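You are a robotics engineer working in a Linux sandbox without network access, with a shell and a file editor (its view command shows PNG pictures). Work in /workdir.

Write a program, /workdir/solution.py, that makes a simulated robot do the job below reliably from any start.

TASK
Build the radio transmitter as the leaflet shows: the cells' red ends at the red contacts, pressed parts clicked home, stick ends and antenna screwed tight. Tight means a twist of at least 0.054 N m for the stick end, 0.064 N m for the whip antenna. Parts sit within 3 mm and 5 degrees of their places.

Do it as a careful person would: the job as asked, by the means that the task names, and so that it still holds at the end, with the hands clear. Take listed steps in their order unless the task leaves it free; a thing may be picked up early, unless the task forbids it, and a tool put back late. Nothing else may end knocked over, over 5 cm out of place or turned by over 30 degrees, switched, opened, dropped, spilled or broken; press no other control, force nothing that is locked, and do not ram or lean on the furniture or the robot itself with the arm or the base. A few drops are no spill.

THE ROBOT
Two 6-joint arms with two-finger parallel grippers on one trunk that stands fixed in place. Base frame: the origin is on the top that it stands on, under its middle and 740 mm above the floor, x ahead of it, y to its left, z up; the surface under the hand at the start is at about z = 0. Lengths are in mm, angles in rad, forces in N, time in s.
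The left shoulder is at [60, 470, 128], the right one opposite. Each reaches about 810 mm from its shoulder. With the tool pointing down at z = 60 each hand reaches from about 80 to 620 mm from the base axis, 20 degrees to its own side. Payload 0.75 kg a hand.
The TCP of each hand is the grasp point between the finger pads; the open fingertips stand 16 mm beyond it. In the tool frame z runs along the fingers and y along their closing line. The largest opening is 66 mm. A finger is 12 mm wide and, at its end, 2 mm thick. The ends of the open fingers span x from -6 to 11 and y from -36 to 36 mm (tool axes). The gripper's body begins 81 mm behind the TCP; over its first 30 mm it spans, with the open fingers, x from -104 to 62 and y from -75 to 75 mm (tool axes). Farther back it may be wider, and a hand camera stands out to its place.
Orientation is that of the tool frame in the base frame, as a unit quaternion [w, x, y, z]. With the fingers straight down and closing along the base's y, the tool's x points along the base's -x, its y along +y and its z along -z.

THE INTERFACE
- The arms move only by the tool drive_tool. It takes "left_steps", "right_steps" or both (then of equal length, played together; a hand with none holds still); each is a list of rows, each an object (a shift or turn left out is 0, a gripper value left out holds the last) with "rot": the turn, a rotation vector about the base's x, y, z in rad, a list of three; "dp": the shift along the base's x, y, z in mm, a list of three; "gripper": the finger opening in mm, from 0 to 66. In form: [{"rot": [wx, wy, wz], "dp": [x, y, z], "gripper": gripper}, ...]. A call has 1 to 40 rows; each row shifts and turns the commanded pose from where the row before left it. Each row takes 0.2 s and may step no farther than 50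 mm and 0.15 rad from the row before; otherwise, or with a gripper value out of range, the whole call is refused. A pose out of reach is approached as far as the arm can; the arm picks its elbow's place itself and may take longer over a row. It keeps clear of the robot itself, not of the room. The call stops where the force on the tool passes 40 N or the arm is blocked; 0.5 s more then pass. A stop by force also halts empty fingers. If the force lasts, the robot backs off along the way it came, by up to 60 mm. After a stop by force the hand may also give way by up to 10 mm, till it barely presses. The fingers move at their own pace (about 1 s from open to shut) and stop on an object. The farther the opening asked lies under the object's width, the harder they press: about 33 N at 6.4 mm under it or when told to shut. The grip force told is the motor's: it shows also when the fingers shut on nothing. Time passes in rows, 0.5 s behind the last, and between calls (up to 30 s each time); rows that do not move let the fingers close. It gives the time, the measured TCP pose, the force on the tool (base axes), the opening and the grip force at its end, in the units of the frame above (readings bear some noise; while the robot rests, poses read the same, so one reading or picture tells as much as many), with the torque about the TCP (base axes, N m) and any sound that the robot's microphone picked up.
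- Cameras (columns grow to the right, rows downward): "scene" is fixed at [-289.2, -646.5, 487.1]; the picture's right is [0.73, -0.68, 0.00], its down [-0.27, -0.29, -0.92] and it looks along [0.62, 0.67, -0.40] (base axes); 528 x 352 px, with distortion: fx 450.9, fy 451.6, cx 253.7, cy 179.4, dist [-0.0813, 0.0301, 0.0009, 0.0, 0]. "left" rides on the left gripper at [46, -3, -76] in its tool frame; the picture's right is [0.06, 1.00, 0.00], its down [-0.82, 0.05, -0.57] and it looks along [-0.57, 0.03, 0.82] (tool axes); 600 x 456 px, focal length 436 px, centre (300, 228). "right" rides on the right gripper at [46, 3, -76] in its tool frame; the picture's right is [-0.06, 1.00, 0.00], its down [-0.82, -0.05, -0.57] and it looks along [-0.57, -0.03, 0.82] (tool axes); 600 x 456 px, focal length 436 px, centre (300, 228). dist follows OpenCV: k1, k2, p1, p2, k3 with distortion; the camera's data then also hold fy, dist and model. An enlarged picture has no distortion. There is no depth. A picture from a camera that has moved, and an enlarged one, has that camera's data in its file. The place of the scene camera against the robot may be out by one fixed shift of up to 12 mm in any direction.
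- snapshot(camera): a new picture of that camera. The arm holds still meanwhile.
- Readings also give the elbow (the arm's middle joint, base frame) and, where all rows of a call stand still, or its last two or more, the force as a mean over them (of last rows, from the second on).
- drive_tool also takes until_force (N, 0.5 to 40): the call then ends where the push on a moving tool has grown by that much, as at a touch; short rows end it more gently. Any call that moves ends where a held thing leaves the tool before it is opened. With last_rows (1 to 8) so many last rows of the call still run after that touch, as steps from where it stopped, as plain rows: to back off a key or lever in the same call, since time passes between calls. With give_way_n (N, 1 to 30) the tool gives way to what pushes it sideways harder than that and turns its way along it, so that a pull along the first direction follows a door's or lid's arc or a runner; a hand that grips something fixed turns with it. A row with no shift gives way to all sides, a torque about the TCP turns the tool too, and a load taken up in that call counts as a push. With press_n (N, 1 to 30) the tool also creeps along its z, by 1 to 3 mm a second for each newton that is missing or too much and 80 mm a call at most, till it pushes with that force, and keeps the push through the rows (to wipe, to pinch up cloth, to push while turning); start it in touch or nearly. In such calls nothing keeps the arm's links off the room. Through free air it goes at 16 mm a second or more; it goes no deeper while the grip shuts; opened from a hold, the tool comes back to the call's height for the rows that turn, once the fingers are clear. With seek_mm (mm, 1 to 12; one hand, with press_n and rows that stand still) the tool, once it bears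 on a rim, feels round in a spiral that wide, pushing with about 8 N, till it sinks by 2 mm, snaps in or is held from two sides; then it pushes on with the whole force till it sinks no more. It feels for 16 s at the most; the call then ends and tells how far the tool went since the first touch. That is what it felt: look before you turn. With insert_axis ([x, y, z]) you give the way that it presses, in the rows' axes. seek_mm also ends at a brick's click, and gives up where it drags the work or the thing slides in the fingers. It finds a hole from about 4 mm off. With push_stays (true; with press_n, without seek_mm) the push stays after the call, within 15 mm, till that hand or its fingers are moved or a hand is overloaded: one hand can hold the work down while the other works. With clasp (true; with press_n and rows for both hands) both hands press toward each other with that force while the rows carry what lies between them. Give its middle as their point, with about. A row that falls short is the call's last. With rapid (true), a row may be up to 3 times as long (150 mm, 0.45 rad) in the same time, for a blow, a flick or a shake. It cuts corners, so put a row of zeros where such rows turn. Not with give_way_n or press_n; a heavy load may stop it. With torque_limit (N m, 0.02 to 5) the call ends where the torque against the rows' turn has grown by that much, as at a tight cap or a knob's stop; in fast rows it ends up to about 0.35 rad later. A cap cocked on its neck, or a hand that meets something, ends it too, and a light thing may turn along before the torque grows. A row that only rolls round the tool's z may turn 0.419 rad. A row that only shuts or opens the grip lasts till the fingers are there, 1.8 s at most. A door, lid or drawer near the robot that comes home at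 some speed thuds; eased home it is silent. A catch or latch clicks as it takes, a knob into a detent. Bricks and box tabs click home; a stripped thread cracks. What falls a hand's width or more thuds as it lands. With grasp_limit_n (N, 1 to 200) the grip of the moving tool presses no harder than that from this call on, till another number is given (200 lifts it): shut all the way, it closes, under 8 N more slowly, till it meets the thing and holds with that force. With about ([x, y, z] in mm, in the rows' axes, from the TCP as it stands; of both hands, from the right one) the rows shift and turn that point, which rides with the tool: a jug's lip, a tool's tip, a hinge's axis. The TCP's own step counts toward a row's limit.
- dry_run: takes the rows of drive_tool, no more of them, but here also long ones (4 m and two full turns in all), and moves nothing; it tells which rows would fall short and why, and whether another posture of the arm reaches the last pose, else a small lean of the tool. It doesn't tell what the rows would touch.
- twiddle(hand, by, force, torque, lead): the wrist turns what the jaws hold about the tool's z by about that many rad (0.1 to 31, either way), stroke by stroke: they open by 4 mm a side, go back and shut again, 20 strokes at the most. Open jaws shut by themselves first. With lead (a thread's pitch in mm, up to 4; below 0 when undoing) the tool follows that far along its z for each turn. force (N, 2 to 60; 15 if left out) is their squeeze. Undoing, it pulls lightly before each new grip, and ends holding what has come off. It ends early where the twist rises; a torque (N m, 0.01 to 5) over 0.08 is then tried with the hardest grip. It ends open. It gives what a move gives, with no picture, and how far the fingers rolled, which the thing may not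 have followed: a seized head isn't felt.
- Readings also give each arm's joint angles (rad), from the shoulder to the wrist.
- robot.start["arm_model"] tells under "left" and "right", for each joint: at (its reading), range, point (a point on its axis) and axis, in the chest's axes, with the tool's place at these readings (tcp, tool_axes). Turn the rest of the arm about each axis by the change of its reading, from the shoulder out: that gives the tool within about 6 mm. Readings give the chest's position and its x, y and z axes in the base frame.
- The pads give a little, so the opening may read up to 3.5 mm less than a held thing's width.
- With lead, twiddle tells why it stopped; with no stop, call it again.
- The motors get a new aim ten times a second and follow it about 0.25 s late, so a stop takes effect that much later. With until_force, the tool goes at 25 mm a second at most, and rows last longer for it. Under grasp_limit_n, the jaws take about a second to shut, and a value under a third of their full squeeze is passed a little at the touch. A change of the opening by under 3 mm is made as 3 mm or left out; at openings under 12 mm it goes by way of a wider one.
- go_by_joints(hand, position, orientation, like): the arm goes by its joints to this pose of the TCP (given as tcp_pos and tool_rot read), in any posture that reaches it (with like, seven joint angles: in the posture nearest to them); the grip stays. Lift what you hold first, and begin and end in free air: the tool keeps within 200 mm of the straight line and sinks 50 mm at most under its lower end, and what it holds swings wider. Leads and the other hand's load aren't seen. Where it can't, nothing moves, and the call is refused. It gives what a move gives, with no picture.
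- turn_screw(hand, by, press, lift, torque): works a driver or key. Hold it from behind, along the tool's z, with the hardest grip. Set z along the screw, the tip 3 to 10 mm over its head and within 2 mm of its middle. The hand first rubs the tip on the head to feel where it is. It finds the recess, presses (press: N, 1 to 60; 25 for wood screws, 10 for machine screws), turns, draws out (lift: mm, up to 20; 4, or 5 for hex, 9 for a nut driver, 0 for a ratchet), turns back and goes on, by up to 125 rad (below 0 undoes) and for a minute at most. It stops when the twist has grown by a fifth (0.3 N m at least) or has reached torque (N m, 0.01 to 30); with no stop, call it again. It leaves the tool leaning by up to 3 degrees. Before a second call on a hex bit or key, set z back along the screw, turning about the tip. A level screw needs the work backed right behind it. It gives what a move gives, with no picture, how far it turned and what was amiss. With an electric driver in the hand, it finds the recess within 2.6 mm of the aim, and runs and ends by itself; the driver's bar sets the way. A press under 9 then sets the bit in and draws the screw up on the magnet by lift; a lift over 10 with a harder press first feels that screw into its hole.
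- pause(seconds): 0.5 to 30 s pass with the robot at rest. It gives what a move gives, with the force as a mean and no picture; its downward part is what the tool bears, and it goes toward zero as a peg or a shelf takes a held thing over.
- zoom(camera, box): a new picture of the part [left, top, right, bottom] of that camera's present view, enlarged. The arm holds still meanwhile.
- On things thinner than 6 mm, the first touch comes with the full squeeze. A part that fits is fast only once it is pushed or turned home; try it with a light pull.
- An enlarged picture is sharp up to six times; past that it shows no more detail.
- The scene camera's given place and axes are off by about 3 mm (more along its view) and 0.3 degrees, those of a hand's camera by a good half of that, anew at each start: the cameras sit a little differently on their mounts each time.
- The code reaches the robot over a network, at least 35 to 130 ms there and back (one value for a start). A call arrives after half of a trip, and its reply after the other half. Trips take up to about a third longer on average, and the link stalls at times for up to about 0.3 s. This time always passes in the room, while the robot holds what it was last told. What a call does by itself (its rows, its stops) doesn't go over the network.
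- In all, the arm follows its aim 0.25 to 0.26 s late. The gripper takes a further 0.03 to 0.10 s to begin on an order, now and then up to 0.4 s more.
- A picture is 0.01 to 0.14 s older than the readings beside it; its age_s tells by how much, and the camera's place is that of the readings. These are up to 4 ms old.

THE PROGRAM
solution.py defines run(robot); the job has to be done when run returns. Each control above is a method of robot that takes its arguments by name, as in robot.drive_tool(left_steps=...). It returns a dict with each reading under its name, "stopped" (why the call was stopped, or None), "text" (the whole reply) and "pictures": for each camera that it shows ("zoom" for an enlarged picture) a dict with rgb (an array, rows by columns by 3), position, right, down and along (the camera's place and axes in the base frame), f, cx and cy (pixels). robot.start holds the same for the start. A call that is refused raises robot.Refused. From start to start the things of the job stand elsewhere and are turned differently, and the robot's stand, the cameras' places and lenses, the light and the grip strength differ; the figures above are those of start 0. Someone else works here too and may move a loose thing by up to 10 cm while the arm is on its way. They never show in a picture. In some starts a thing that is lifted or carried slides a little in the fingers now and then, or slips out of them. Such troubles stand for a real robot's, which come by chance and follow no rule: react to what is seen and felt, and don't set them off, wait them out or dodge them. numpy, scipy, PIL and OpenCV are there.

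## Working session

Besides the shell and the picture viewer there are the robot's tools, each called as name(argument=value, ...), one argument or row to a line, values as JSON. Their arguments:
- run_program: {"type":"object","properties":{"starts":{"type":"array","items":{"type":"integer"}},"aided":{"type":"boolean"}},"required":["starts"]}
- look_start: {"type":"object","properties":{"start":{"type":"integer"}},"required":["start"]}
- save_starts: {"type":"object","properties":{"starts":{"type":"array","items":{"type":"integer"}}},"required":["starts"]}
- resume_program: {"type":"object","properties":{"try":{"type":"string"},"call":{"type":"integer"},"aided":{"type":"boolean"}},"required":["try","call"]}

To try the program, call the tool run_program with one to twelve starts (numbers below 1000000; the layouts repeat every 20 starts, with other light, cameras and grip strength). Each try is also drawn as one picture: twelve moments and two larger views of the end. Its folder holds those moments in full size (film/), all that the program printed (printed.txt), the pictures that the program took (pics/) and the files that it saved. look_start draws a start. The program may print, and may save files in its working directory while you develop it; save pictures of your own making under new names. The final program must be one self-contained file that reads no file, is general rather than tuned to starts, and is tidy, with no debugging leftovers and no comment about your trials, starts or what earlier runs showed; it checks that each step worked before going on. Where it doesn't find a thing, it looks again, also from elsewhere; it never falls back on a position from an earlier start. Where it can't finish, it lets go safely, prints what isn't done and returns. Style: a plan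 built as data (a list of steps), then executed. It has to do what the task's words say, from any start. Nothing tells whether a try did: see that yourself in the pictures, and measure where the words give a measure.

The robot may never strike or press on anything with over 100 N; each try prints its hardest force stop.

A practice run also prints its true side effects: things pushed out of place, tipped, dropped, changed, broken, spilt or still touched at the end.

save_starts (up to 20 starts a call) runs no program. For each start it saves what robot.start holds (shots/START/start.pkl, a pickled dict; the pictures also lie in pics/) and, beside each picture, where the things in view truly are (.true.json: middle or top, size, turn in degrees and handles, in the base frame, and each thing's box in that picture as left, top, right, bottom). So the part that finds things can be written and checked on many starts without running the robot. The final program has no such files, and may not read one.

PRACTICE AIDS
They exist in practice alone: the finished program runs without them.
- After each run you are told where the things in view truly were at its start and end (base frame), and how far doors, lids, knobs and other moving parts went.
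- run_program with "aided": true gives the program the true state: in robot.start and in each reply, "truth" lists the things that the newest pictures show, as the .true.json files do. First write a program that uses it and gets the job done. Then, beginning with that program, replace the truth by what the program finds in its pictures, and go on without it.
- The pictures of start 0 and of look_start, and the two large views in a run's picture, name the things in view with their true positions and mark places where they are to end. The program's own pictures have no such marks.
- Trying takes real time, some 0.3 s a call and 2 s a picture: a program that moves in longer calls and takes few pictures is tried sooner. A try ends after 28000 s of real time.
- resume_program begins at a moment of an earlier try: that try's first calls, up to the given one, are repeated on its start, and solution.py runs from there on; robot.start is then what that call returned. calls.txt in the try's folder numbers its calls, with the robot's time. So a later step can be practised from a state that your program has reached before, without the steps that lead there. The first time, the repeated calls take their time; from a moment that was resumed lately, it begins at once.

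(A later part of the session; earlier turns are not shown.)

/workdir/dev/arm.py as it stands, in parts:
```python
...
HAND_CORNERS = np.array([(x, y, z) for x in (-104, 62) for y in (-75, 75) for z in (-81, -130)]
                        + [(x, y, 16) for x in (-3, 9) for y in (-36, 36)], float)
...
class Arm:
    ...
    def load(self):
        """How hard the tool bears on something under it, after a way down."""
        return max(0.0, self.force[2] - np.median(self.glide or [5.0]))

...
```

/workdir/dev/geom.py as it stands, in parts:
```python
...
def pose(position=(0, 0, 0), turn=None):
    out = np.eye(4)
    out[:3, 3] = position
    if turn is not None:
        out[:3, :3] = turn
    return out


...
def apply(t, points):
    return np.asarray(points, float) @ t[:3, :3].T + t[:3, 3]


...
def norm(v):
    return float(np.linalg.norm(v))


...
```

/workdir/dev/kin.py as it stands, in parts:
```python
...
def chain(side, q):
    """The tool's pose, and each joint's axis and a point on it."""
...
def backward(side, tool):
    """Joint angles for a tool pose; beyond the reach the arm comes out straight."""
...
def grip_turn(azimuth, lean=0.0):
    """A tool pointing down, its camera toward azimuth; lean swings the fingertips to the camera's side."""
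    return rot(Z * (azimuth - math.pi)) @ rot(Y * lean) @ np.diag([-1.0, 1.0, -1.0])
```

```bash
cd /workdir; cat dev/parts.py dev/shapes.py dev/devtools.py dev/mk.sh dev/S.sh
```

```text
from find import *

# ---------------------------------------------------------------- the kit's parts


def pinch(point, turn):
    """The tool's pose that has the point between the fingertips."""
    return pose(point - turn @ (3, 0, 16), turn)


def laid(solids, axle, foot):
    """A round shape on its side, its open end toward x."""
    return [solid.moved(pose((foot, 0, axle), rot(-Y * math.pi / 2))) for solid in solids]


class Kind:
    """A sort of part.

    side: the arm on whose side it is laid out. period: the turn after which it is the same again (0: round).
    grips: (the point between the fingertips, the width there, the azimuths that the hand may have).
    entry: how far above its place it meets its seat. rest: how it lies on a flat top.
    axle: the height of the axis that it rolls on; foot: how far along that axis its open end is. beyond: how far
    its middle should lie beyond the fingers, seen from the hand's camera, for the best view of it and of its seat.
    """

    proof, likeness = 0.55, 1.0  # the share of its outline that proves it; the score it has among spots

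    def __init__(self, name, solids, side, period, grips, entry, leans=(0, 0.25, -0.25), rest=np.eye(4), axle=0.0,
                 foot=0.0, beyond=0.0):
        self.name, self.solids, self.side, self.period, self.grips = name, solids, side, period, grips
        self.entry, self.leans, self.rest, self.axle, self.foot, self.beyond = entry, leans, rest, axle, foot, beyond
        self.points = cloud(solids)
        low, high = self.points.min(0), self.points.max(0)
        self.corners = np.array([(x, y, z) for x in (low[0], high[0]) for y in (low[1], high[1]) for z in (low[2], high[2])])
        self.radius = float(np.linalg.norm(self.points[:, :2], axis=1).max())

    def spots(self, views, count, level=0.0):
        return spots(views, self.solids, raised(self.rest, level), self.period, count)

    def fit(self, view, guess, doubt, hold):
        found = view.fit(self.solids, guess, doubt, hold)
        found.place = self.level(found.place)
        return found

    def grasps(self):
        """The TCP's poses in the part's frame, each with the width that the fingers meet."""
        for point, width, azimuths in self.grips:
            for turn in (grip_turn(azimuth, lean) for azimuth in azimuths for lean in self.leans):
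                yield pinch(point, turn), width

    def box(self, place, border):
        """Points that frame the part at a place, with a border round it."""
        return np.vstack([apply(place, self.corners) + (x, y, 0) for x in (-border, border) for y in (-border, border)])

    def level(self, place):
        """The same place for a part that rolls on its axle, with its z as upright as can be."""
        if not self.axle:
            return place
        x = place[:3, 0]
        y = unit(np.cross(Z, x))
        return pose(apply(place, self.axle * Z) - self.axle * np.cross(x, y), np.c_[x, y, np.cross(x, y)])

    def turns(self):
        return [flat(0, 0, 0, yaw) for yaw in np.arange(0, 6.28, self.period or math.pi / 8)]


class Knurled(Kind):
    """A stick end, upright or lying; it is found by its edges and stripes."""

    @property
    def proof(self):
        return 0.7 if self.axle else 0.55

    @property
    def likeness(self):
        return 0.5 if self.axle else 0.8

    def spots(self, views, count, level=0.0):
        return knurled_spots(views, bool(self.axle), level, count)

    def fit(self, view, guess, doubt, hold):
        if not self.axle:
            return super().fit(view, guess, doubt, hold)
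        place, share = stripes(view, guess)
        found = Fit(inv(view.eye) @ place, share, 100, hold)
        found.place, found.hold = place, hold
        return found


class Part:
    """A part that has been found: its place in the room, and its pose in the hand while it is held."""

    def __init__(self, kind, place, hold):
        self.kind, self.solids, self.corners = kind, kind.solids, kind.corners
        self.place, self.hold, self.around = place, hold, np.zeros((0, 3))
        self.in_hand = self.width = self.seat = None
        self.turned, self.idle, self.tight = 0.0, [], False  # how its screwing has gone


ALONG, ACROSS, ROUND = (0, math.pi), (math.pi / 2, -math.pi / 2), np.arange(16) * math.pi / 8
CASE_FLOOR, CASE_SHELL = case_floor(), case_shell()
WALL_GRIPS = [((0, -64.5, 19), 3, ALONG), ((-28, 64.5, 19), 3, ALONG), ((28, 64.5, 19), 3, ALONG)]
BOSS_GRIPS = [((0, 3, 36), 24, ACROSS)]
CELL = Kind("cell", CELL, "right", 2 * math.pi, [((x, 0, 4), 17.7, ALONG) for x in range(-27, 28, 3)], 16,
            axle=9, beyond=6)
MODULE = Kind("radio module", MODULE, "left", math.pi, [((0, y, 7.5), 26.1, ACROSS) for y in (-9, 0, 9)]
              + [((x, 0, 9.5), 34.1, ALONG) for x in (-6, 0, 6)], 5)
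RED, BLUE = (Kind(paint + " gimbal", gimbal_shape(paint), "right", math.pi / 2, [((0, 0, 11), 45.8, ALONG + ACROSS)], 8)
             for paint in ("red", "blue"))
PLATE = Kind("face plate", plate_shape(), "left", 2 * math.pi, [((0, 3, 6), 24, ACROSS)], 8, rest=pose(8 * Z))
SCREEN = Kind("screen", SCREEN, "left", math.pi, [((x, 0, 5.5), 29.8, ALONG) for x in range(-21, 22, 7)]
              + [((0, 0, 5.5), 58, ACROSS)], 4)
KNOB = Kind("trim knob", KNOB, "right", 0, [((0, 0, 4), 17, ROUND)], 9)
STICK = Knurled("stick end", STICK, "right", 0, [((0, 0, 7), 12, ROUND)], 9, (0,))
ANTENNA = Kind("whip antenna", ANTENNA, "right", 0, [((0, 0, 3.5), 15.3, ROUND)], 8, (0,))
LYING = {
    STICK: Knurled(STICK.name, laid([lathe([(5.95, 0.5), (5.95, 19.5)], "steel", sides=40)], 6, 10), "right", math.pi,
                   [((x, 0, 3), 12, ALONG) for x in (-5, 0, 5)] + [((0, 0, 3), 20, ACROSS)], 0, axle=6, foot=10),
    KNOB: Kind(KNOB.name, laid([lathe([(8.5, 0.3), (8.5, 14.7)], "yellow", sides=48)], 8.5, 7.5), "right", math.pi,
               [((0, 0, 4), 17, ALONG), ((0, 0, 4), 15, ACROSS)], 0, axle=8.5, foot=7.5),
    ANTENNA: Kind(ANTENNA.name, laid(ANTENNA.solids, 7.65, 25), "right", 2 * math.pi,
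                  [((x, 0, 3.5), 11, ALONG) for x in (0, -10, -20)], 0, axle=7.65, foot=25),
}
from geom import *

# ---------------------------------------------------------------- the kit's shapes, each about the middle of its foot


def case_floor():
    """What lies inside the open case."""
    solids = [slab((-82, 82), (-60, 60), (3, 6.5), "green"), slab((-10, 10), (25, 33), (6.5, 7), "blind")]
    solids += fence((0, 16), (14.5, 18.5), 2.6, (6.5, 11.5), (1.5, 2.5), "black")
    for side, paint in ((-1, "red"), (1, "blue")):
        solids += fence((50 * side, 20), (23.4, 23.4), 2.7, (6.5, 14.55), (1.5, 2.5), paint)
        for end, contact in ((1, "red"), (-1, "black")):
            solids.append(bar([(33.15, 6.5), (37.6, 6.5), (37.6, 25.5), (36.6, 25.5), (33.15, 23.8)], (-8, 8), contact,
                              flat(42 * side, -38, 0, (1 - end) * math.pi / 2)))
            x = 42 * side + 22 * end
            solids.append(slab((x - 3, x + 3), (-47.25, -28.75), (6.5, 10.25), "grey"))
            solids += [bar([(9.25, 6.5), (12.5, 6.5), (12.5, 21.8), (11.5, 21.8), (9.25, 18.8)], (-3, 3), "grey",
                           flat(x, -38, 0, k * math.pi / 2)) for k in (-1, 1)]
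    return solids


def case_shell():
    """The case's walls and the three posts that stand out of it."""
    solids = [bar([(near - 3, 3), (near, 3), (near, 30), (near - 3, 30)], (8 - half, half - 8), "black",
                  flat(0, 0, 0, k * math.pi / 2)) for k, (near, half) in enumerate([(88, 66), (66, 88)] * 2)]
    for side in (-1, 1):
        solids.append(slab(sorted((88 * side, 94 * side)), (-50, 42), (0, 28), "blind"))
        solids += [slab(sorted((80 * side, 88 * side)), sorted((58 * end, 66 * end)), (0, 30), "blind")
                   for end in (-1, 1)]
        solids += [lathe([(5.5, 6.5), (5.5, 30), (4, 35)], "blind", (74 * side, 54), 12),
                   lathe([(2.76, 30), (2.76, 41.8), (1.76, 42.8)], "steel", (74 * side, 54), 24)]
    return solids + [lathe([(6, 6.5), (6, 30)], "blind", (0, 54), 12), lathe([(4.77, 30), (4.77, 35.1)], "yellow", (0, 54), 24),
                     lathe([(3.08, 35.1), (3.08, 41.9), (2.08, 42.9)], "yellow", (0, 54), 24)]


def gimbal_shape(paint):
    ring = lathe([(20.2, 20.8), (20.2, 29.6), (19, 30.8)], paint, sides=48,
                 holes=[lathe([(15.95, 20.8), (15.95, 30.8)], paint, sides=48)])
    return [slab((-22.9, 22.9), (-22.9, 22.9), (0, 20.8), "black", 0.6), ring,
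            lathe([(13.5, 20.8), (13.5, 28.6), (9.5, 30.8), (4.5, 32.6)], "black"),
            lathe([(4.5, 28), (4.5, 35.6)], "black", sides=16),
            lathe([(2.05, 35.6), (2.05, 43.1), (0.85, 44.3)], "steel", sides=16),
            *(lathe([(1.9, 20), (1.9, 21.5)], "white", (x, y), 16) for x in (-19.2, 19.2) for y in (-19.2, 19.2))]


def plate_shape():
    holes = [lathe([(r, 0), (r, 3.1)], "white", at, 48 if r > 10 else 24)
             for r, at in ((20.9, (-50, 20)), (20.9, (50, 20)), (5.15, (-74, 54)), (5.15, (74, 54)), (5.55, (0, 54)))]
    return [slab((-88, 88), (-66, 66), (0, 3.1), "white", 7.1, holes), slab((-12, 12), (-9, 33), (3.1, 16.2), "white", 3),
            lathe([(6, 15), (6, 16.25)], "black", (0, 20)), *fence((0, -36), (29.5, 15.5), 2.6, (3.1, 6.85), (1.5, 2.5), "black")]


MODULE = [slab((-13.07, 13.07), (-17.05, 17.05), (3.3, 14.5), "orange", 0.5), slab((-14.05, 14.05), (-18, 18), (0, 3.3), "blue"),
          *(slab((x - 0.95, x + 0.95), (-15.05, 15.05), (14.5, 17.75), "orange") for x in range(-10, 11, 5))]
SCREEN = [slab((-29, 29), (-14.9, 14.9), (0, 11.5), "black", 0.3), slab((-25.15, 25.15), (-11.55, 11.55), (11, 11.9), "white")]
CELL = [solid.moved(pose(9 * Z, rot(Y * math.pi / 2))) for solid in (
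    lathe([(8.1, -32.4), (8.87, -31.6), (8.87, 22.3)], "green", sides=40),
    lathe([(9, 22.3), (9, 31.4), (8.2, 32.2)], "red", sides=40),
    lathe([(4.1, 32.2), (4.1, 32.5)], "white", sides=24), lathe([(7.2, -32.5), (7.2, -31.4)], "white"))]
KNOB = [lathe([(8.5, 0), (8.5, 13.9)], "yellow", sides=48), lathe([(8.1, 13.9), (7.2, 15)], "yellow bevel", sides=48),
        lathe([(7.2, 14.9), (7.2, 15.02)], "yellow top", sides=48)]
STICK = [lathe([(6, 0), (6, 19)], "steel", sides=40), lathe([(5.65, 19), (5, 20)], "steel bevel", sides=40),
         lathe([(5, 19.9), (5, 20.02)], "steel top", sides=40)]
ANTENNA = [lathe([(7.3, 0), (7.65, 0.6), (7.65, 13.25), (7.3, 13.85)], "yellow", sides=40),
           lathe([(5.87, 13.85), (4.65, 65.5), (3, 69)], "black")]
FINGER = Solid([(8.1, 0.3, 16), (-2.1, 0.3, 16), (8.1, 1.9, 16), (-2.1, 1.9, 16), (24, 0.3, -60), (-15, 0.3, -60),
                (29, 25, -60), (-15, 25, -60)], "black")
FINGERS = [FINGER, Solid(FINGER.points * (1, -1, 1), "black")]
def save_overlay(view, solids, found, tag, n=[0]):  # dev
    if not LOG: return  # dev
    pic = view.picture; im = view.data["rgb"].copy(); n[0] += 1  # dev
    P, N, a, b = outline(solids, found.at, pic, view.blinds, 5)  # dev
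    if len(P):  # dev
        px = pic.project(apply(found.at, P)); sh, st = match(pic, px, N, a, b, 2.5)  # dev
        for p, s, t in zip(px, sh, st): cv2.circle(im, (int(p[0]), int(p[1])), 1, (0, 255, 255) if (t > 0.05 and abs(s) < 1.0 + pic.f / 1500) else (255, 0, 255), -1)  # dev
    cv2.imwrite("o%03d_%s.jpg" % (n[0], tag), im[..., ::-1]); note("      pic", n[0])  # dev
class Counted:  # dev
    t = 0  # dev
    def __init__(s, robot): s.r, s.n, s.start, s.Refused, s.last = robot, 0, robot.start, robot.Refused, robot.start  # dev
    def __getattr__(s, name):  # dev
        def call(**k):  # dev
            s.n += 1; s.last = getattr(s.r, name)(**k); s.t = s.last.get("time", s.t); return s.last  # dev
        return call  # dev
def dump_state(b, tag, **more):  # dev
    if not LOG: return  # dev
    import io  # dev
    names = {id(v): k for k, v in globals().items() if isinstance(v, Kind)}; names[id(b.left.robot)] = "ROBOT"; names.update({id(v): "LY " + names[id(k)] for k, v in LYING.items()})  # dev
    class P(pickle.Pickler):  # dev
        def persistent_id(s, o): return names.get(id(o)) or ("class " + o.__name__ if isinstance(o, type) and o.__name__ in globals() and o.__module__ == Kind.__module__ else None)  # dev
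        def reducer_override(s, o):  # dev
            if type(o).__module__ == Kind.__module__ and not callable(o): return object.__new__, (type(o),), {k: v for k, v in o.__dict__.items() if k not in ("reply", "last", "data")}  # dev
            return NotImplemented  # dev
    keep = [(v, v.picture) for v in b.left.views+b.right.views]  # dev
    for v in b.left.views+b.right.views: v.picture = dict(rgb=np.uint8(v.picture.raw), f=v.picture.f, cx=v.picture.middle[0], cy=v.picture.middle[1])  # dev
    with open("state_%s.pkl" % tag, "wb") as f: P(f).dump((b, more))  # dev
    for v, p in keep: v.picture = p  # dev
    note("STATE", tag, "call", b.left.robot.n)  # dev
def load_state(robot, path):  # dev
    class U(pickle.Unpickler):  # dev
        def persistent_load(s, k): return robot if k == "ROBOT" else LYING[globals()[k[3:]]] if k.startswith("LY ") else globals()[k.split()[-1]]  # dev
    b, more = U(open(path, "rb")).load()  # dev
    for v in b.left.views+b.right.views: v.data = v.picture; v.picture = Picture(v.picture)  # dev
    for a in b.arms: a.reply = robot.start  # dev
    return b, more  # dev
#!/bin/bash
# joins modules into solution.py
cd /workdir/dev; cat "$@" | grep -v -E '^from (geom|fit|kin|arm|shapes|find|bench|parts|job|work) import' > ../solution.py
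#!/bin/bash
# short summary of a run's log
for d in $(for n in "$@"; do ls -d /workdir/runs/$n*; done); do echo "## $d"; python3 - $d <<'P'
import re,sys
out=[]
for l in open(sys.argv[1]+'/log.txt'):
    l=re.sub(r'\s+',' ',l.replace('array','')).replace('[ ','[').replace(' ]',']').strip()
    w=l.split()
    if not w: continue
    if l.startswith('====='): out.append('\n'+l[6:].replace('real ','r').replace('cpu ','c').replace('sim ','s')+':')
    elif w[0]=='TROUBLE': out.append('!!'+l[8:]+'!!')
    elif w[0]=='inspect':
        m=re.search(r'\] (-?[\d.]+) (\d+) \[([^]]*)\] \[([^]]*)\]$',l)
        out.append('I(%s @%s)'%(m[1],','.join(str(round(float(x))) for x in m[3].split())) if m else 'I(none)')
    elif w[0]=='choose': out.append('C(%s/%s)'%(w[1],w[-1]))
    elif w[0]=='hover': m=re.match(r'hover \[([^]]*)\] (\S+)',l); out.append('H(%s|%s)'%(m[1],m[2]))
    elif l.startswith('in hand'):
        v=[float(x) for x in re.search(r'\[([^]]*)\]',l)[1].split()]; big=max(map(abs,v[:3]))>2.2 or max(map(abs,v[3:]))>3
        out.append('h'+w[2]+(str(v) if big else ''))
    elif w[0]=='sight':
        m=re.findall(r'\[([^]]*)\]',l); s=max(map(float,m[0].split())); v=[float(x) for x in m[1].split()]
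        if s<0.55 or max(map(abs,v[:2]))>2.5: out.append('s%.2f%s'%(s,v[:2]))
    elif w[0]=='pressed': out.append('P'+w[1]+('*' if 'snap' in l else ''))
    elif w[0]=='set' and w[1]!='down': v=[float(x) for x in re.search(r'\[([^]]*)\]',l)[1].split()]; out.append('set%s(%.1f,%.0f°)'%(w[1],sum(x*x for x in v[:3])**.5,sum(x*x for x in v[3:5])**.5))
    elif w[0]=='tight?': out.append('T(%s %s)'%(w[1],w[3]))
    elif w[0] in('align','ends','lean','spot') or l.startswith(('case ease','case goal','travel short')): out.append('{'+l[:70]+'}')
    elif w[0]=='SAID' and 'snap' not in l and 'as much as was asked' not in l: out.append('<'+l[5:110]+'>')
print(' '.join(out))
P
done
```

```bash
cd /workdir; cat dev/find.py dev/fit.py
```

```text
from arm import *

# ---------------------------------------------------------------- finding things


class View:
    """A hand camera's picture, with the place it was taken from and what stands in its way."""

    def __init__(self, arm, points=None):
        self.picture = arm.picture(points)
        self.arm, self.read, self.blinds = arm, arm.read, arm.blinds()
        self.data = arm.last  # dev
        VIEWS.append(self)  # dev

    @property
    def eye(self):
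        return forward(self.arm.side, self.read + self.arm.bias) @ self.arm.mount

    def ground(self, height, pitch):
        """A grid on the table under what the picture shows at that height."""
        eye = self.eye
        drop = eye[2, 3] - height
        return ground_grid(eye[:3, 3] + eye[:3, 2] * drop / -eye[2, 2], 300 * drop / self.picture.f, pitch, 3)

    def colours(self, points, layer=None):
        """The colours at points in the room, and whether those are in sight."""
        seen = apply(inv(self.eye), points)
        pixels = self.picture.project(seen)
        clear = np.all((pixels > 1) & (pixels < self.picture.size - 1), axis=-1) & (seen[..., 2] > 20)
        rays = self.picture.rays(pixels[clear])
        free = np.ones(len(rays), bool)
        for solids, at in self.blinds:
            free &= first_hits(solids, at, rays)[0] < 0
        clear[clear] = free
        return self.picture.colours(pixels, layer), clear

    def fit(self, solids, guess, doubt, hold, spacing=7.0, blinds=()):
        """Fits a shape that the weights `hold` (room axes) tie to the guess."""
        back = inv(self.eye)
        found = fit_shape(solids, back @ guess, [self.picture], doubt, (back @ guess, in_axes(hold, back)),
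                          self.blinds + [(others, back @ at) for others, at in blinds], spacing)
        found.place, found.hold = self.eye @ found.at, loosen(in_axes(found.weights, self.eye), 0.4, 0.2)
        return found

    def painted(self, solids, place):
        """Whether the picture has a shape's colours where the shape would be."""
        at = inv(self.eye) @ place
        corners = self.picture.project(apply(at, np.vstack([s.points for s in solids])))
        pixels = np.dstack(np.meshgrid(*np.linspace(corners.min(0), corners.max(0), 40).T)).reshape(-1, 2)
        hits = first_hits(solids, at, self.picture.rays(pixels))[0]
        paints = np.array([s.paint.split()[0] for s in solids])[hits[hits >= 0]]
        colours = self.picture.colours(pixels[None, hits >= 0])[0]
        hues = {hue: tone(hue, colours) for hue in HUES}
        shares = [np.mean(hues[paint][paints == paint] > 0.3) if paint in HUES
                  else np.mean(np.max(list(hues.values()), axis=0)[paints == paint] < 0.6)
                  for paint in set(paints) if np.mean(paints == paint) > 0.1]
        note("   painted", np.array(shares))  # dev
        return min(shares) > 0.3


def ground_grid(centre, half, pitch, z):
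    x, y = np.meshgrid(*(c + pitch * np.arange(-int(half / pitch), int(half / pitch) + 1) for c in centre[:2]))
    return np.dstack([x, y, np.full_like(x, z)])


def stencil(solids, rest):
    """A resting shape seen from above, a pixel to the mm: each paint's mask and height, and the shape's surround."""
    corners = apply(rest, np.vstack([s.points for s in solids]))
    grid = ground_grid((0, 0), np.linalg.norm(corners[:, :2], axis=1).max() + 8, 1.0, 0.0)
    rays = grid.reshape(-1, 3) - 5000 * Z
    hits, depths = first_hits(solids, pose(-5000 * Z) @ rest, rays / np.linalg.norm(rays, axis=1, keepdims=True))
    paints = np.array([s.paint.split()[0] for s in solids] + ["none"])[hits].reshape(grid.shape[:2])
    window = cv2.dilate(np.uint8(paints != "none"), cv2.getStructuringElement(cv2.MORPH_ELLIPSE, (13, 13))) > 0
    masks = {p: paints == p for p in np.unique(paints) if p not in ("none", "blind", "grey")}
    masks = {p: m for p, m in masks.items() if m.sum() > 0.025 * window.sum()}
    return masks, {p: 5000 - float(np.median(depths[m.ravel()])) for p, m in masks.items()}, window


def spots(views, solids, rest, period, count=4):
    """Where a shape lying as `rest` may be in the views: (score, pose), the best first.

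    period: the turn after which the shape looks the same, 0 if it is round.
    """
    masks, heights, window = stencil(solids, rest)
    pitch = 3.0 if len(window) > 150 else 1.5
    middle, size = (len(window) - 1) / 2, int(len(window) / pitch) // 2 * 2 + 1
    yaws = np.arange(0, period - 0.01, math.radians(10 if len(window) > 55 else 22.5)) if period else [0.0]
    shares = {p: m.sum() ** 0.5 / sum(other.sum() ** 0.5 for other in masks.values()) for p, m in masks.items()}
    stamps = {}
    for paint, mask in masks.items():
        rim = blur(mask, 1.0) - blur(mask, 2 * pitch)
        stamps[paint] = blur(mask / mask.sum() - (window & ~mask) / (window & ~mask).sum(), 1.0), rim / np.abs(rim).sum()
    kernels = []
    for yaw in yaws:
        turn = pitch * rot(-Z * yaw)[:2, :2]
        warp = np.c_[turn, middle - turn @ [size // 2, size // 2]]
        kernels.append({p: [cv2.warpAffine(s, warp, (size, size), flags=cv2.WARP_INVERSE_MAP | cv2.INTER_LINEAR) * pitch ** 2
                            for s in pair] for p, pair in stamps.items()})
    found = []
    for view in views:
        eye = view.eye
        grid = view.ground(min(heights.values()), pitch)
        clear = view.colours(grid + min(heights.values()) * Z)[1]
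        if clear.sum() < 100:
            continue
        scores = np.zeros((len(yaws),) + clear.shape)
        for paint, height in heights.items():
            layer = np.float32(tone(paint, view.picture.rgb))
            tones = view.picture.colours(view.picture.project(apply(inv(eye), grid + height * Z)), layer)
            tones = np.float32(np.where(clear, tones, np.median(tones[clear])))
            rims = np.tanh((tones - blur(tones, 2.0)) / 0.04) * clear
            for score, kernel in zip(scores, kernels):
                area, rim = kernel[paint]
                score += shares[paint] * (np.tanh(cv2.filter2D(tones, -1, area) / 0.3) + cv2.filter2D(rims, -1, rim)) / 2
        found += peaks(scores * clear, grid, yaws, rest)
    return best_apart(found, count)


def peaks(scores, grid, yaws, rest):
    best = scores.max(0)
    return [(float(best[row, column]), flat(*grid[row, column], yaws[scores[:, row, column].argmax()]) @ rest)
            for row, column in np.argwhere((best >= cv2.dilate(best, np.ones((11, 11)))) & (best > 0.08))]


def best_apart(found, count):
    kept = []
    for spot in sorted(found, key=lambda s: -s[0]):
        if len(kept) < count and all(norm(spot[1][:2, 3] - other[1][:2, 3]) > 12 for other in kept):
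            kept.append(spot)
    return kept


def knurled_spots(views, lying, level, count):
    """Where a stick end may be. Steel has no colour, so it goes by the run of the edges: stripes, or a ring."""
    points = ground_grid((0, 0), 18, 1.0, 0.0)[..., :2] @ (1, 1j)
    yaws, stamps = np.arange(24 if lying else 1) * math.pi / 24, []
    for yaw in yaws:
        along, across = np.abs((points / np.exp(1j * yaw)).real), np.abs((points / np.exp(1j * yaw)).imag)
        if lying:
            zones = (-0.6, (along < 9) & (across < 5.5)), (0.4, np.exp(-(along - 10) ** 2) * (across < 5)), \
                (0.3, (along > 12) & (across < 6))
        else:
            zones = (1.1, np.exp(-2 * (np.abs(points) - 5.6) ** 2)),
        turn = np.exp(2j * (yaw if lying else np.angle(points)))
        stamps.append(turn * sum(weight * zone / zone.sum() for weight, zone in zones))
    found, height = [], level + (6 if lying else 20)
    for view in views:
        light = blur(np.log(view.picture.raw.mean(-1) + 12), 0.3 + 0.25 * view.picture.f / view.eye[2, 3])
        fine = view.ground(height, 0.5)
        light = view.picture.colours(view.picture.project(apply(inv(view.eye), fine + height * Z)), light)
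        slope = np.gradient(light, axis=1) + 1j * np.gradient(light, axis=0)
        run = slope ** 2 / (np.abs(slope) ** 2 + (0.012 + 3 * np.median(np.abs(slope))) ** 2)
        clear = view.colours(fine[::2, ::2] + height * Z)[1]
        run = [blur(part, 0.8)[::2, ::2] * clear for part in (run.real, run.imag)]
        scores = np.array([cv2.filter2D(run[0], -1, s.real) + cv2.filter2D(run[1], -1, s.imag) for s in stamps])
        found += peaks(scores * clear, fine[::2, ::2], yaws, pose(level * Z))
    return best_apart(found, count)


def stripes(view, place):
    """Puts the place of a lying stick end right by its stripes, keeping its height. Gives it, and how striped it is."""
    grid = ground_grid((0, 0), 16, 0.1, 6.0)
    for stage in range(4):
        light = view.picture.colours(view.picture.project(apply(inv(view.eye) @ place, grid)), view.picture.raw).mean(-1)
        if stage % 2 == 0:
            slope = np.gradient(blur(light[100:-100, 100:-100], 1.5))
            place = place @ flat(0, 0, 0, np.angle(((slope[0] - 1j * slope[1]) ** 2).sum()) / 2)
            continue
        ripple = light - cv2.GaussianBlur(light, (1, 9), 1)
        profile = ripple[:, 100:-100].mean(1)
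        row = np.convolve(np.minimum(np.abs(profile), 2.5), np.ones(127), "valid").argmax()
        ripple, profile = ripple[row:row + 127], profile[row:row + 127]
        likeness = np.clip(profile @ ripple / (profile @ profile + 1e-6), 0, 0.6) / 0.6
        column = np.convolve(likeness, np.ones(191), "valid").argmax()
        place = place @ flat(*grid[row + 63, column + 95, :2])
        grid[..., 2] += np.sqrt(np.maximum(36 - grid[..., 1] ** 2, 0))
    inside = np.abs(np.arange(len(likeness)) - column - 95) <= 95
    covered = np.convolve(np.abs(profile) > 0.4, np.ones(7), "same") > 0
    in_sight = view.colours(apply(place, grid[120:201:20, 60:261:20]))[1]
    return place, float((likeness[inside].mean() - likeness[~inside].mean()) * covered.mean() * in_sight.mean()) ** 2
from geom import *

# ---------------------------------------------------------------- matching shapes to pictures

HUES = {"red": (1, -.6, -.4), "blue": (-.7, -.3, 1), "green": (-.6, 1, -.4), "yellow": (.55, .45, -1),
        "orange": (1, -.1, -.9)}


def blur(image, sigma):
    return cv2.GaussianBlur(np.float32(image), (0, 0), sigma)


def tone(paint, rgb):
    """How much colours look like a paint; only differences of it mean anything."""
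    light = rgb.mean(-1) + 12
    if paint in HUES:
        return np.clip(rgb @ np.array(HUES[paint], np.float32) / light, -0.2, 1.0)
    return {"black": -0.6, "white": 0.6}.get(paint, 0.0) * np.log(light)


class Picture:
    def __init__(self, data):
        self.raw = data["rgb"].astype(np.float32)
        self.rgb = blur(self.raw, 0.8)
        self.f, self.middle = data["f"], np.array([data["cx"], data["cy"]])
        self.size = np.array(self.rgb.shape[1::-1])

    def project(self, points):
        """Pixels of points given in the camera's frame."""
        return self.f * points[..., :2] / np.maximum(points[..., 2:], 1.0) + self.middle

    def rays(self, pixels):
        pixels = np.asarray(pixels, float)
        rays = np.concatenate([(pixels - self.middle) / self.f, np.ones(pixels.shape[:-1] + (1,))], -1)
        return rays / np.linalg.norm(rays, axis=-1, keepdims=True)

    def colours(self, pixels, layer=None):
        return cv2.remap(self.rgb if layer is None else layer, np.float32(pixels - 0.5), None, cv2.INTER_LINEAR,
                         borderMode=cv2.BORDER_REPLICATE)

    def creases(self):
        """1 where the picture has a sharp edge, else 0; soft shadows don't count."""
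        light, scale = np.log(self.raw + 25), 0.55 + self.f / 1500
        ripple = blur(np.abs(blur(light, scale) - blur(light, 2 * scale)).max(-1), scale)
        return np.float32(ripple > 0.008 + 2.2 * np.median(ripple))


def first_hits(solids, at, rays):
    """Index and distance of the piece that each camera ray meets first (-1: none)."""
    eye = inv(at)[:3, 3]
    depths = np.array([s.span(eye, rays @ at[:3, :3])[0] for s in solids])
    return np.where(np.isfinite(depths.min(0)), depths.argmin(0), -1), depths.min(0)


def outline(solids, at, picture, blinds=(), spacing=7.0):
    """Visible outline points of a shape posed at `at` in the camera's frame.

    Gives the points, their outward directions in the picture, and the paints inside and outside.
    blinds lists (solids, pose) of other things that may stand in the way.
    """
    eye = inv(at)[:3, 3]
    points, normals, owners = [], [], []
    for k, (a, b, beside, side) in ((k, e) for k, s in enumerate(solids) if s.paint != "blind" for e in s.edges(eye)):
        pa, pb = picture.project(apply(at, a)), picture.project(apply(at, b))
        length = np.minimum(np.linalg.norm(pb - pa, axis=1), 4000) + 1e-6
        ends = np.cumsum(length)
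        along = np.arange(spacing / 2, length.sum(), spacing)
        e = np.searchsorted(ends, along)
        share = ((along - ends[e]) / length[e] + 1)[:, None]
        normal = (pb - pa)[e][:, ::-1] * (1, -1)
        normal /= np.linalg.norm(normal, axis=1, keepdims=True) + 1e-9
        outward = side * np.einsum("ij,ij->i", normal, pa[e] - picture.project(apply(at, beside)))
        points.append(a[e] + (b - a)[e] * share)
        normals.append(normal * np.sign(outward)[:, None])
        owners.append(np.full(len(e), k))
    points, normals, owners = map(np.concatenate, (points, normals, owners))
    seen = apply(at, points)
    pixels = picture.project(seen)
    keep = (seen[:, 2] > 20) & np.all((pixels > 6) & (pixels < picture.size - 6), axis=1)
    points, normals, owners, pixels, seen = (v[keep] for v in (points, normals, owners, pixels, seen))
    far = np.linalg.norm(seen, axis=1)
    rays = picture.rays(pixels[None] + np.array([-0.3, 0.3, -2.0, 2.0])[:, None, None] * normals).reshape(-1, 3)
    hits = first_hits(solids, at, rays)[0].reshape(4, -1)
    paints = np.array([s.paint for s in solids] + ["none"])[hits]
    sliver = (paints[1] != paints[3]) & (paints[0] != "orange")  # the module's edge stands out even beside a sliver
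    keep = (hits[0] == owners) & (paints[0] == paints[2]) & ~sliver
    keep &= (paints[0] != paints[1]) & (paints[1] != "blind")
    for others, where in blinds:
        keep &= np.all(first_hits(others, where, rays[2 * len(far):])[1].reshape(2, -1) > far - 1, axis=0)
    return points[keep], normals[keep], paints[0][keep], paints[1][keep]


def match(picture, pixels, normals, inside, outside, reach):
    """The edge that suits each outline point best within reach: its distance in pixels and its strength."""
    step = max(1.0, reach / 24)
    count = int(reach / step) + 4
    along = np.arange(-count, count + 1) * step
    grid = pixels[:, None] + along[None, :, None] * normals[:, None]
    beside = normals[:, None, ::-1] * (1.2, -1.2)
    colours = (picture.colours(grid) + picture.colours(grid + beside) + picture.colours(grid - beside)) / 3
    change = np.linalg.norm(colours[:, 2:] - colours[:, :-2], axis=2)
    before, here, after = change[:, :-2], change[:, 1:-1], change[:, 2:]
    strength = np.zeros_like(here)
    for paints in set(zip(inside, outside)):
        rows = (inside == paints[0]) & (outside == paints[1])
        near, far = (paint.split()[0] for paint in paints)
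        tones = tone(near, colours[rows]) - tone(far, colours[rows])
        light = tone("white", colours[rows])
        either_way = 2 if near in (far, "steel") else 0.5 if far == "steel" else 0
        strength[rows] = tones[:, :-4] - tones[:, 4:] + either_way * np.abs(light[:, :-4] - light[:, 4:])
    strength = np.where((here >= before) & (here > after) & (here > 3), np.clip(strength, 0, 0.8), 0)
    best = (np.sqrt(strength) * np.exp(-(along[2:-2] / reach) ** 2)).argmax(1)
    pick = np.arange(len(best)), best
    bend = np.minimum(before[pick] + after[pick] - 2 * here[pick], -1e-6)
    fine = np.clip(0.5 * (before[pick] - after[pick]) / bend, -0.5, 0.5)
    return along[2:-2][best] + fine * step, strength[pick]


def spread(shift, turn):
    """Weights that hold a pose to within shift (mm) and turn (degrees), each one number or three."""
    return np.diag(1 / np.r_[np.ones(3) * shift, np.radians(np.ones(3) * turn)] ** 2)


def loosen(weights, shift, turn):
    return np.linalg.inv(np.linalg.inv(weights) + np.linalg.inv(spread(shift, turn)))


def in_axes(weights, t):
    """The same weights, told in the axes that the pose t is given in."""
    axes = np.kron(np.eye(2), t[:3, :3])
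    return axes @ weights @ axes.T


class Fit:
    """A shape's pose in the camera's frame, with how much of its outline the pictures bear out."""

    def __init__(self, at, share, count, weights):
        self.at, self.share, self.count, self.weights = at, share, count, weights


def fit_shape(solids, guess, pictures, doubt=4.0, prior=None, blinds=(), spacing=7.0):
    """Moves a shape from the guess till its outline lies on the pictures' edges.

    doubt: how far off the guess may be, in mm. prior: (pose, weights) in the camera's frame.
    """
    at = guess
    anchor, hold = prior or (guess, spread(15, 10))
    share, count, weights = 0.0, 0, hold
    for stage in range(12):
        distance = max(norm(apply(at, solids[0].centre)), 40)
        reaches = [max(2.5, doubt * 0.55 ** stage * p.f / distance) for p in pictures]
        rows = []
        for picture, reach in zip(pictures, reaches):
            points, normals, inside, outside = outline(solids, at, picture, blinds, spacing * (1 if reach < 6 else 1.5))
            if len(points):
                pixels = picture.project(apply(at, points))
                shift, strength = match(picture, pixels, normals, inside, outside, reach)
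                edge = (pixels + shift[:, None] * normals - picture.middle) / picture.f
                rows.append(np.c_[points, normals, edge, np.minimum(strength / 0.3, 1) * (strength > 0.04),
                                  np.tile([picture.f, reach], (len(points), 1))])
        if not rows or sum(map(len, rows)) < 8:
            return Fit(at, 0.0, 0, hold)
        rows = np.vstack(rows)
        points, normals, edge, trust, f, reach = rows[:, :3], rows[:, 3:5], rows[:, 5:7], *rows[:, 7:].T
        for scale in (1.0, 0.6, 0.4, 0.3):
            seen = apply(at, points)
            plane = seen[:, :2] / seen[:, 2:]
            miss = f * np.einsum("ij,ij->i", normals, edge - plane)
            slope = np.c_[normals, -np.einsum("ij,ij->i", normals, plane)] * (f / seen[:, 2])[:, None]
            jacobian = np.c_[slope, np.cross(seen - at[:3, 3], slope)]
            weight = trust / (1 + (miss / (reach * scale)) ** 2) ** 2 / (0.8 * reach) ** 2
            weights = jacobian.T @ (jacobian * weight[:, None]) + hold
            at = nudge(at, np.linalg.solve(weights, jacobian.T @ (weight * miss) + hold @ offset(at, anchor)))
        good = (trust > 0.15) & (np.abs(miss) < 1.0 + f / 1500)
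        share, count = float(good.mean()), int(good.sum())
        if max(reaches) <= 2.5:
            break
    return Fit(at, share, count, weights)
```

```bash
cd /workdir; python3 - <<'E'
import pickle,re,collections
d=pickle.load(open('runs/034_start3/dry.pkl','rb'))
print(len(d)); print(d[0]); 
ys=sorted({e[0] for e in d}); zs=sorted({e[1] for e in d}); ls=sorted({e[3] for e in d}); print(ys,zs,ls)
for lean in ls:
  for z in zs:
    print('lean',lean,'z',z)
    for y in ys:
        row=[]
        for az in range(8):
            t=[e[4] for e in d if e[:4]==(y,z,az,lean)]
            if not t: row.append('  -  '); continue
            m=re.findall(r'row (\d+): ([^\n]*)',t[0])
            m=[(int(a),b) for a,b in m]
            if not m: row.append(' ok  ');continue
            n,b=m[0]
            row.append('%3d%s '%(290-10*(n-1), 'B' if 'body' in b else 'j' if 'joint' in b else '?'))
        print('  y',y,' '.join(row))
E
```

```text
156
(0, 40, 0, -0.25, 'right hand would fall short: row 1, 2, 3, 4, 5, 6, 7, 8, 9, 10, 11, 12, 13, 14, 15, 16, 17, 18, 19, 20, 21 (row 1: joint 6 at its end (1 is at the shoulder); short by 104.0 mm and 1.134 rad; no clear posture reaches the last pose from here; it does with the tool turned by [0.0, 0.262, 0.0] rad about the base axes)')
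[-120, -60, 0, 40] [40, 60, 130, 230] [-0.25, 0, 0.25, 0.6]
lean -0.25 z 40
  y -120 290j  290j  150B  170B  180B  160B  120B  290j 
  y -60 290j  290j  160B  190B  190B  170B  130B  290j 
  y 0 290j  290?  290?  200B  210B  180B  150B  290j 
  y 40   -     -     -     -     -     -     -     -  
lean -0.25 z 60
  y -120   -     -     -     -     -     -     -     -  
  y -60   -     -     -     -     -     -     -     -  
  y 0   -     -     -     -     -     -     -     -  
  y 40 290j    -     -   290?  220B  190B  290?  290j 
lean -0.25 z 130
  y -120   -     -     -     -     -     -     -     -  
  y -60   -     -     -     -     -     -     -     -  
  y 0 290j    -   290?  290?  210B  180B  290?  290j 
  y 40   -     -     -     -     -     -     -     -  
lean -0.25 z 230
  y -120   -     -     -     -     -     -     -     -  
  y -60   -     -     -     -     -     -     -     -  
  y 0   -     -     -     -   290?  290?  290?  290j 
  y 40   -     -     -     -     -     -     -     -  
lean 0 z 40
  y -120 290j  290j  130B  130B  130B  130B  130B  290j 
  y -60 290j  290j  150B  140B  140B  140B  150B  290j 
  y 0 290j  290j  290?  290?  290?  290?  290?  290j 
  y 40   -     -     -     -     -     -     -     -  
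lean 0 z 60
  y -120   -     -     -     -     -     -     -     -  
  y -60   -     -     -     -     -     -     -     -  
  y 0   -     -     -     -     -     -     -     -  
  y 40 290j  290?  290?  290?  290?  290?  290?  290j 
lean 0 z 130
  y -120   -     -     -     -     -     -     -     -  
  y -60   -     -     -     -     -     -     -     -  
  y 0 290j  290j  290?  290?  290?  290?  290?  290j 
  y 40   -     -     -     -     -     -     -     -  
lean 0 z 230
  y -120   -     -     -     -     -     -     -     -  
  y -60   -     -     -     -     -     -     -     -  
  y 0   -     -     -     -     -     -     -     -  
  y 40   -     -     -     -     -     -     -     -  
lean 0.25 z 40
  y -120 290j  290j  120B   90B   ok   100B  140B  290j 
  y -60 290j  290j  140B  100B   90B  290?  290?  290j 
  y 0 290j  290j  150B  120B  290?  290?  290?  290j 
  y 40   -     -     -     -     -     -     -     -  
lean 0.25 z 60
  y -120   -     -     -     -     -     -     -     -  
  y -60   -     -     -     -     -     -     -     -  
  y 0   -     -     -     -     -     -     -     -  
  y 40 290j  290j  290?  290?  290?    -     -   290j 
lean 0.25 z 130
  y -120   -     -     -     -     -     -     -     -  
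  y -60   -     -     -     -     -     -     -     -  
  y 0 290j  290j  290?  290?  290?    -   290?  290j 
  y 40   -     -     -     -     -     -     -     -  
lean 0.25 z 230
  y -120   -     -     -     -     -     -     -     -  
  y -60   -     -     -     -     -     -     -     -  
  y 0 290j  290j  150B  120B    -     -     -     -  
  y 40   -     -     -     -     -     -     -     -  
lean 0.6 z 40
  y -120 290j  290j  110B   ok    ok    ok   290?  290j 
  y -60 290j  290j  120B   ok    ok   290?  290?  290j 
  y 0 290j  290j  140B   ok   290?    -     -   290j 
  y 40   -     -     -     -     -     -     -     -  
lean 0.6 z 60
  y -120   -     -     -     -     -     -     -     -  
  y -60   -     -     -     -     -     -     -     -  
  y 0   -     -     -     -     -     -     -     -  
  y 40   -   290j  150B  290?    -     -     -     -  
lean 0.6 z 130
  y -120   -     -     -     -     -     -     -     -  
  y -60   -     -     -     -     -     -     -     -  
  y 0 290j  290j  140B   ok     -     -     -   290j 
  y 40   -     -     -     -     -     -     -     -  
lean 0.6 z 230
  y -120   -     -     -     -     -     -     -     -  
  y -60   -     -     -     -     -     -     -     -  
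  y 0 290j  290j  140B   ok     -     -     -     -  
  y 40   -     -     -     -     -     -     -     -  
```

```bash
cd /workdir/dev; python3 - <<'E'
import pickle,re,collections
from arm import *
d=pickle.load(open('../runs/034_start3/dry.pkl','rb'))
for y,z,az,lean,t in d:
    m=re.findall(r'row (\d+): ([^\n]*)',t)
    if not m: 
        x=90; b='ok'
    else:
        n,b=int(m[0][0]),m[0][1]
        if 'body' not in b: continue
        x=290-10*(n-1); s=re.search(r'short by ([\d.]+)',b); b='B '+(s[1] if s else '')
    T=pose((x,y,z),grip_turn(az*math.pi/4,lean))
    q=backward('right',T); _,axes,pts=chain('right',q)
    wr=pts[4]; el=pts[2]
    hc=apply(T,HAND_CORNERS[:8]); k=np.linalg.norm(hc[:,:2],axis=1).argmin()
    g=apply(T,(0,0,-100))
    print(y,z,az,lean,x,b,'wrist',wr.round(),round(norm(wr[:2])),'grip',g.round(),round(norm(g[:2])),'corner',HAND_CORNERS[k],hc[k].round(),round(norm(hc[k,:2])))
E
```

```text
0 40 2 0.25 150 B 9.0 wrist [150. -49. 233.] 158 grip [150. -25. 137.] 152 corner [  62.  -75. -130.] [ 75.  28. 181.] 80
0 40 2 0.6 140 B 4.0 wrist [ 140. -113.  205.] 180 grip [140. -56. 123.] 151 corner [ 62. -75. -81.] [ 65.   5. 142.] 65
0 40 3 -0.25 200 B 10.0 wrist [165.  35. 233.] 169 grip [183.  17. 137.] 183 corner [  62.  -75. -130.] [ 82.  12. 151.] 83
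0 40 3 0.25 120 B 4.0 wrist [155. -35. 233.] 159 grip [137. -17. 137.] 139 corner [ 62. -75. -81.] [ 39. -25. 134.] 46
0 40 3 0.6 90 ok wrist [170. -80. 205.] 188 grip [130. -40. 123.] 136 corner [ 62. -75. -81.] [ 33. -49. 142.] 59
0 40 4 -0.25 210 B 5.0 wrist [161.   0. 233.] 161 grip [185.   0. 137.] 185 corner [  62.  -75. -130.] [118. -75. 151.] 140
0 40 5 -0.25 180 B 12.0 wrist [145. -35. 233.] 149 grip [163. -17. 137.] 163 corner [  62.   75. -130.] [ 62. -12. 151.] 63
0 40 6 -0.25 150 B 6.0 wrist [150. -49. 233.] 158 grip [150. -25. 137.] 152 corner [-104.   75. -130.] [ 75.  69. 192.] 102
0 130 2 0.6 140 B 4.0 wrist [ 140. -113.  295.] 180 grip [140. -56. 213.] 151 corner [ 62. -75. -81.] [ 65.   5. 232.] 65
0 130 3 0.6 90 ok wrist [170. -80. 295.] 188 grip [130. -40. 213.] 136 corner [ 62. -75. -81.] [ 33. -49. 232.] 59
0 130 4 -0.25 210 B 5.0 wrist [161.   0. 323.] 161 grip [185.   0. 227.] 185 corner [  62.  -75. -130.] [118. -75. 241.] 140
0 130 5 -0.25 180 B 12.0 wrist [145. -35. 323.] 149 grip [163. -17. 227.] 163 corner [  62.   75. -130.] [ 62. -12. 241.] 63
-60 40 2 -0.25 160 B 8.0 wrist [160. -11. 233.] 160 grip [160. -35. 137.] 164 corner [ 62. -75. -81.] [ 85.  20. 103.] 87
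-60 40 2 0 150 B 6.0 wrist [150. -60. 240.] 162 grip [150. -60. 140.] 162 corner [ 62. -75. -81.] [ 75.   2. 121.] 75
-60 40 2 0.25 140 B 5.0 wrist [ 140. -109.  233.] 178 grip [140. -85. 137.] 164 corner [ 62. -75. -81.] [ 65. -20. 134.] 68
-60 40 2 0.6 120 B 10.0 wrist [ 120. -173.  205.] 210 grip [ 120. -116.  123.] 167 corner [ 62. -75. -81.] [ 45. -55. 142.] 71
-60 40 3 -0.25 190 B 7.0 wrist [155. -25. 233.] 157 grip [173. -43. 137.] 178 corner [  62.  -75. -130.] [ 72. -48. 151.] 86
-60 40 3 0 140 B 12.0 wrist [140. -60. 240.] 152 grip [140. -60. 140.] 152 corner [ 62. -75. -81.] [ 43. -69. 121.] 82
-60 40 3 0.25 100 B 10.0 wrist [135. -95. 233.] 165 grip [117. -77. 137.] 141 corner [ 62. -75. -81.] [ 19. -85. 134.] 87
-60 40 3 0.6 90 ok wrist [ 170. -140.  205.] 220 grip [ 130. -100.  123.] 164 corner [ 62. -75. -81.] [  33. -109.  142.] 114
-60 40 4 -0.25 190 B 10.0 wrist [141. -60. 233.] 153 grip [165. -60. 137.] 176 corner [  62.   75. -130.] [ 98.  15. 151.] 99
-60 40 4 0 140 B 10.0 wrist [140. -60. 240.] 152 grip [140. -60. 140.] 152 corner [ 62.  75. -81.] [ 78.  15. 121.] 79
-60 40 4 0.25 90 B 12.0 wrist [139. -60. 233.] 152 grip [115. -60. 137.] 129 corner [ 62.  75. -81.] [ 50.  15. 134.] 52
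-60 40 4 0.6 90 ok wrist [203. -60. 205.] 211 grip [146. -60. 123.] 158 corner [ 62.  75. -81.] [ 85.  15. 142.] 86
-60 40 5 -0.25 170 B 7.0 wrist [135. -95. 233.] 165 grip [153. -77. 137.] 171 corner [ 62.  75. -81.] [ 60. -64. 103.] 88
-60 40 5 0 140 B 12.0 wrist [140. -60. 240.] 152 grip [140. -60. 140.] 152 corner [ 62.  75. -81.] [ 43. -51. 121.] 67
-60 40 6 -0.25 130 B 12.0 wrist [ 130. -109.  233.] 170 grip [130. -85. 137.] 155 corner [-104.   75. -130.] [ 55.   9. 192.] 56
-60 40 6 0 150 B 4.0 wrist [150. -60. 240.] 162 grip [150. -60. 140.] 162 corner [-104.   75.  -81.] [ 75.  44. 121.] 87
-120 40 2 -0.25 150 B 4.0 wrist [150. -71. 233.] 166 grip [150. -95. 137.] 178 corner [  62.  -75. -130.] [ 75. -28. 151.] 80
-120 40 2 0 130 B 12.0 wrist [ 130. -120.  240.] 177 grip [ 130. -120.  140.] 177 corner [ 62. -75. -81.] [ 55. -58. 121.] 80
-120 40 2 0.25 120 B 11.0 wrist [ 120. -169.  233.] 208 grip [ 120. -145.  137.] 188 corner [ 62. -75. -81.] [ 45. -80. 134.] 92
-120 40 2 0.6 110 B 5.0 wrist [ 110. -233.  205.] 257 grip [ 110. -176.  123.] 208 corner [ 62. -75. -81.] [  35. -115.  142.] 120
-120 40 3 -0.25 170 B 12.0 wrist [135. -85. 233.] 160 grip [ 153. -103.  137.] 184 corner [  62.  -75. -130.] [  52. -108.  151.] 120
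-120 40 3 0 130 B 8.0 wrist [ 130. -120.  240.] 177 grip [ 130. -120.  140.] 177 corner [ 62. -75. -81.] [  33. -129.  121.] 133
-120 40 3 0.25 90 B 5.0 wrist [ 125. -155.  233.] 199 grip [ 107. -137.  137.] 175 corner [ 62.  75. -81.] [115. -39. 134.] 121
-120 40 3 0.6 90 ok wrist [ 170. -200.  205.] 262 grip [ 130. -160.  123.] 206 corner [ 62.  75. -81.] [139. -63. 142.] 153
-120 40 4 -0.25 180 B 5.0 wrist [ 131. -120.  233.] 177 grip [ 155. -120.  137.] 196 corner [  62.   75. -130.] [ 88. -45. 151.] 99
-120 40 4 0 130 B 7.0 wrist [ 130. -120.  240.] 177 grip [ 130. -120.  140.] 177 corner [ 62.  75. -81.] [ 68. -45. 121.] 82
-120 40 4 0.25 90 ok wrist [ 139. -120.  233.] 184 grip [ 115. -120.  137.] 166 corner [ 62.  75. -81.] [ 50. -45. 134.] 67
-120 40 4 0.6 90 ok wrist [ 203. -120.  205.] 236 grip [ 146. -120.  123.] 189 corner [ 62.  75. -81.] [ 85. -45. 142.] 96
-120 40 5 -0.25 160 B 4.0 wrist [ 125. -155.  233.] 199 grip [ 143. -137.  137.] 198 corner [ 62.  75. -81.] [  50. -124.  103.] 133
-120 40 5 0 130 B 7.0 wrist [ 130. -120.  240.] 177 grip [ 130. -120.  140.] 177 corner [ 62.  75. -81.] [  33. -111.  121.] 116
-120 40 5 0.25 100 B 10.0 wrist [135. -85. 233.] 160 grip [ 117. -103.  137.] 156 corner [  62.   75. -130.] [ 27. -87. 181.] 91
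-120 40 5 0.6 90 ok wrist [170. -40. 205.] 174 grip [130. -80. 123.] 153 corner [  62.   75. -130.] [ 53. -51. 182.] 73
-120 40 6 -0.25 120 B 8.0 wrist [ 120. -169.  233.] 208 grip [ 120. -145.  137.] 188 corner [-104.   75.  -81.] [ 45. -39. 144.] 60
-120 40 6 0 130 B 9.0 wrist [ 130. -120.  240.] 177 grip [ 130. -120.  140.] 177 corner [-104.   75.  -81.] [ 55. -16. 121.] 57
-120 40 6 0.25 140 B 10.0 wrist [140. -71. 233.] 157 grip [140. -95. 137.] 169 corner [-104.   75.  -81.] [65.  1. 93.] 65
40 60 2 0.6 150 B 4.0 wrist [150. -73. 225.] 167 grip [150. -16. 143.] 151 corner [  62.  -75. -130.] [ 75.  18. 202.] 77
40 60 4 -0.25 220 B 4.0 wrist [171.  40. 253.] 175 grip [195.  40. 157.] 199 corner [  62.  -75. -130.] [128. -35. 171.] 132
40 60 5 -0.25 190 B 11.0 wrist [155.   5. 253.] 155 grip [173.  23. 157.] 174 corner [  62.   75. -130.] [ 72.  28. 171.] 77
0 230 2 0.25 150 B 9.0 wrist [150. -49. 423.] 158 grip [150. -25. 327.] 152 corner [  62.  -75. -130.] [ 75.  28. 371.] 80
0 230 2 0.6 140 B 4.0 wrist [ 140. -113.  395.] 180 grip [140. -56. 313.] 151 corner [ 62. -75. -81.] [ 65.   5. 332.] 65
0 230 3 0.25 120 B 4.0 wrist [155. -35. 423.] 159 grip [137. -17. 327.] 139 corner [ 62. -75. -81.] [ 39. -25. 324.] 46
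0 230 3 0.6 90 ok wrist [170. -80. 395.] 188 grip [130. -40. 313.] 136 corner [ 62. -75. -81.] [ 33. -49. 332.] 59
```

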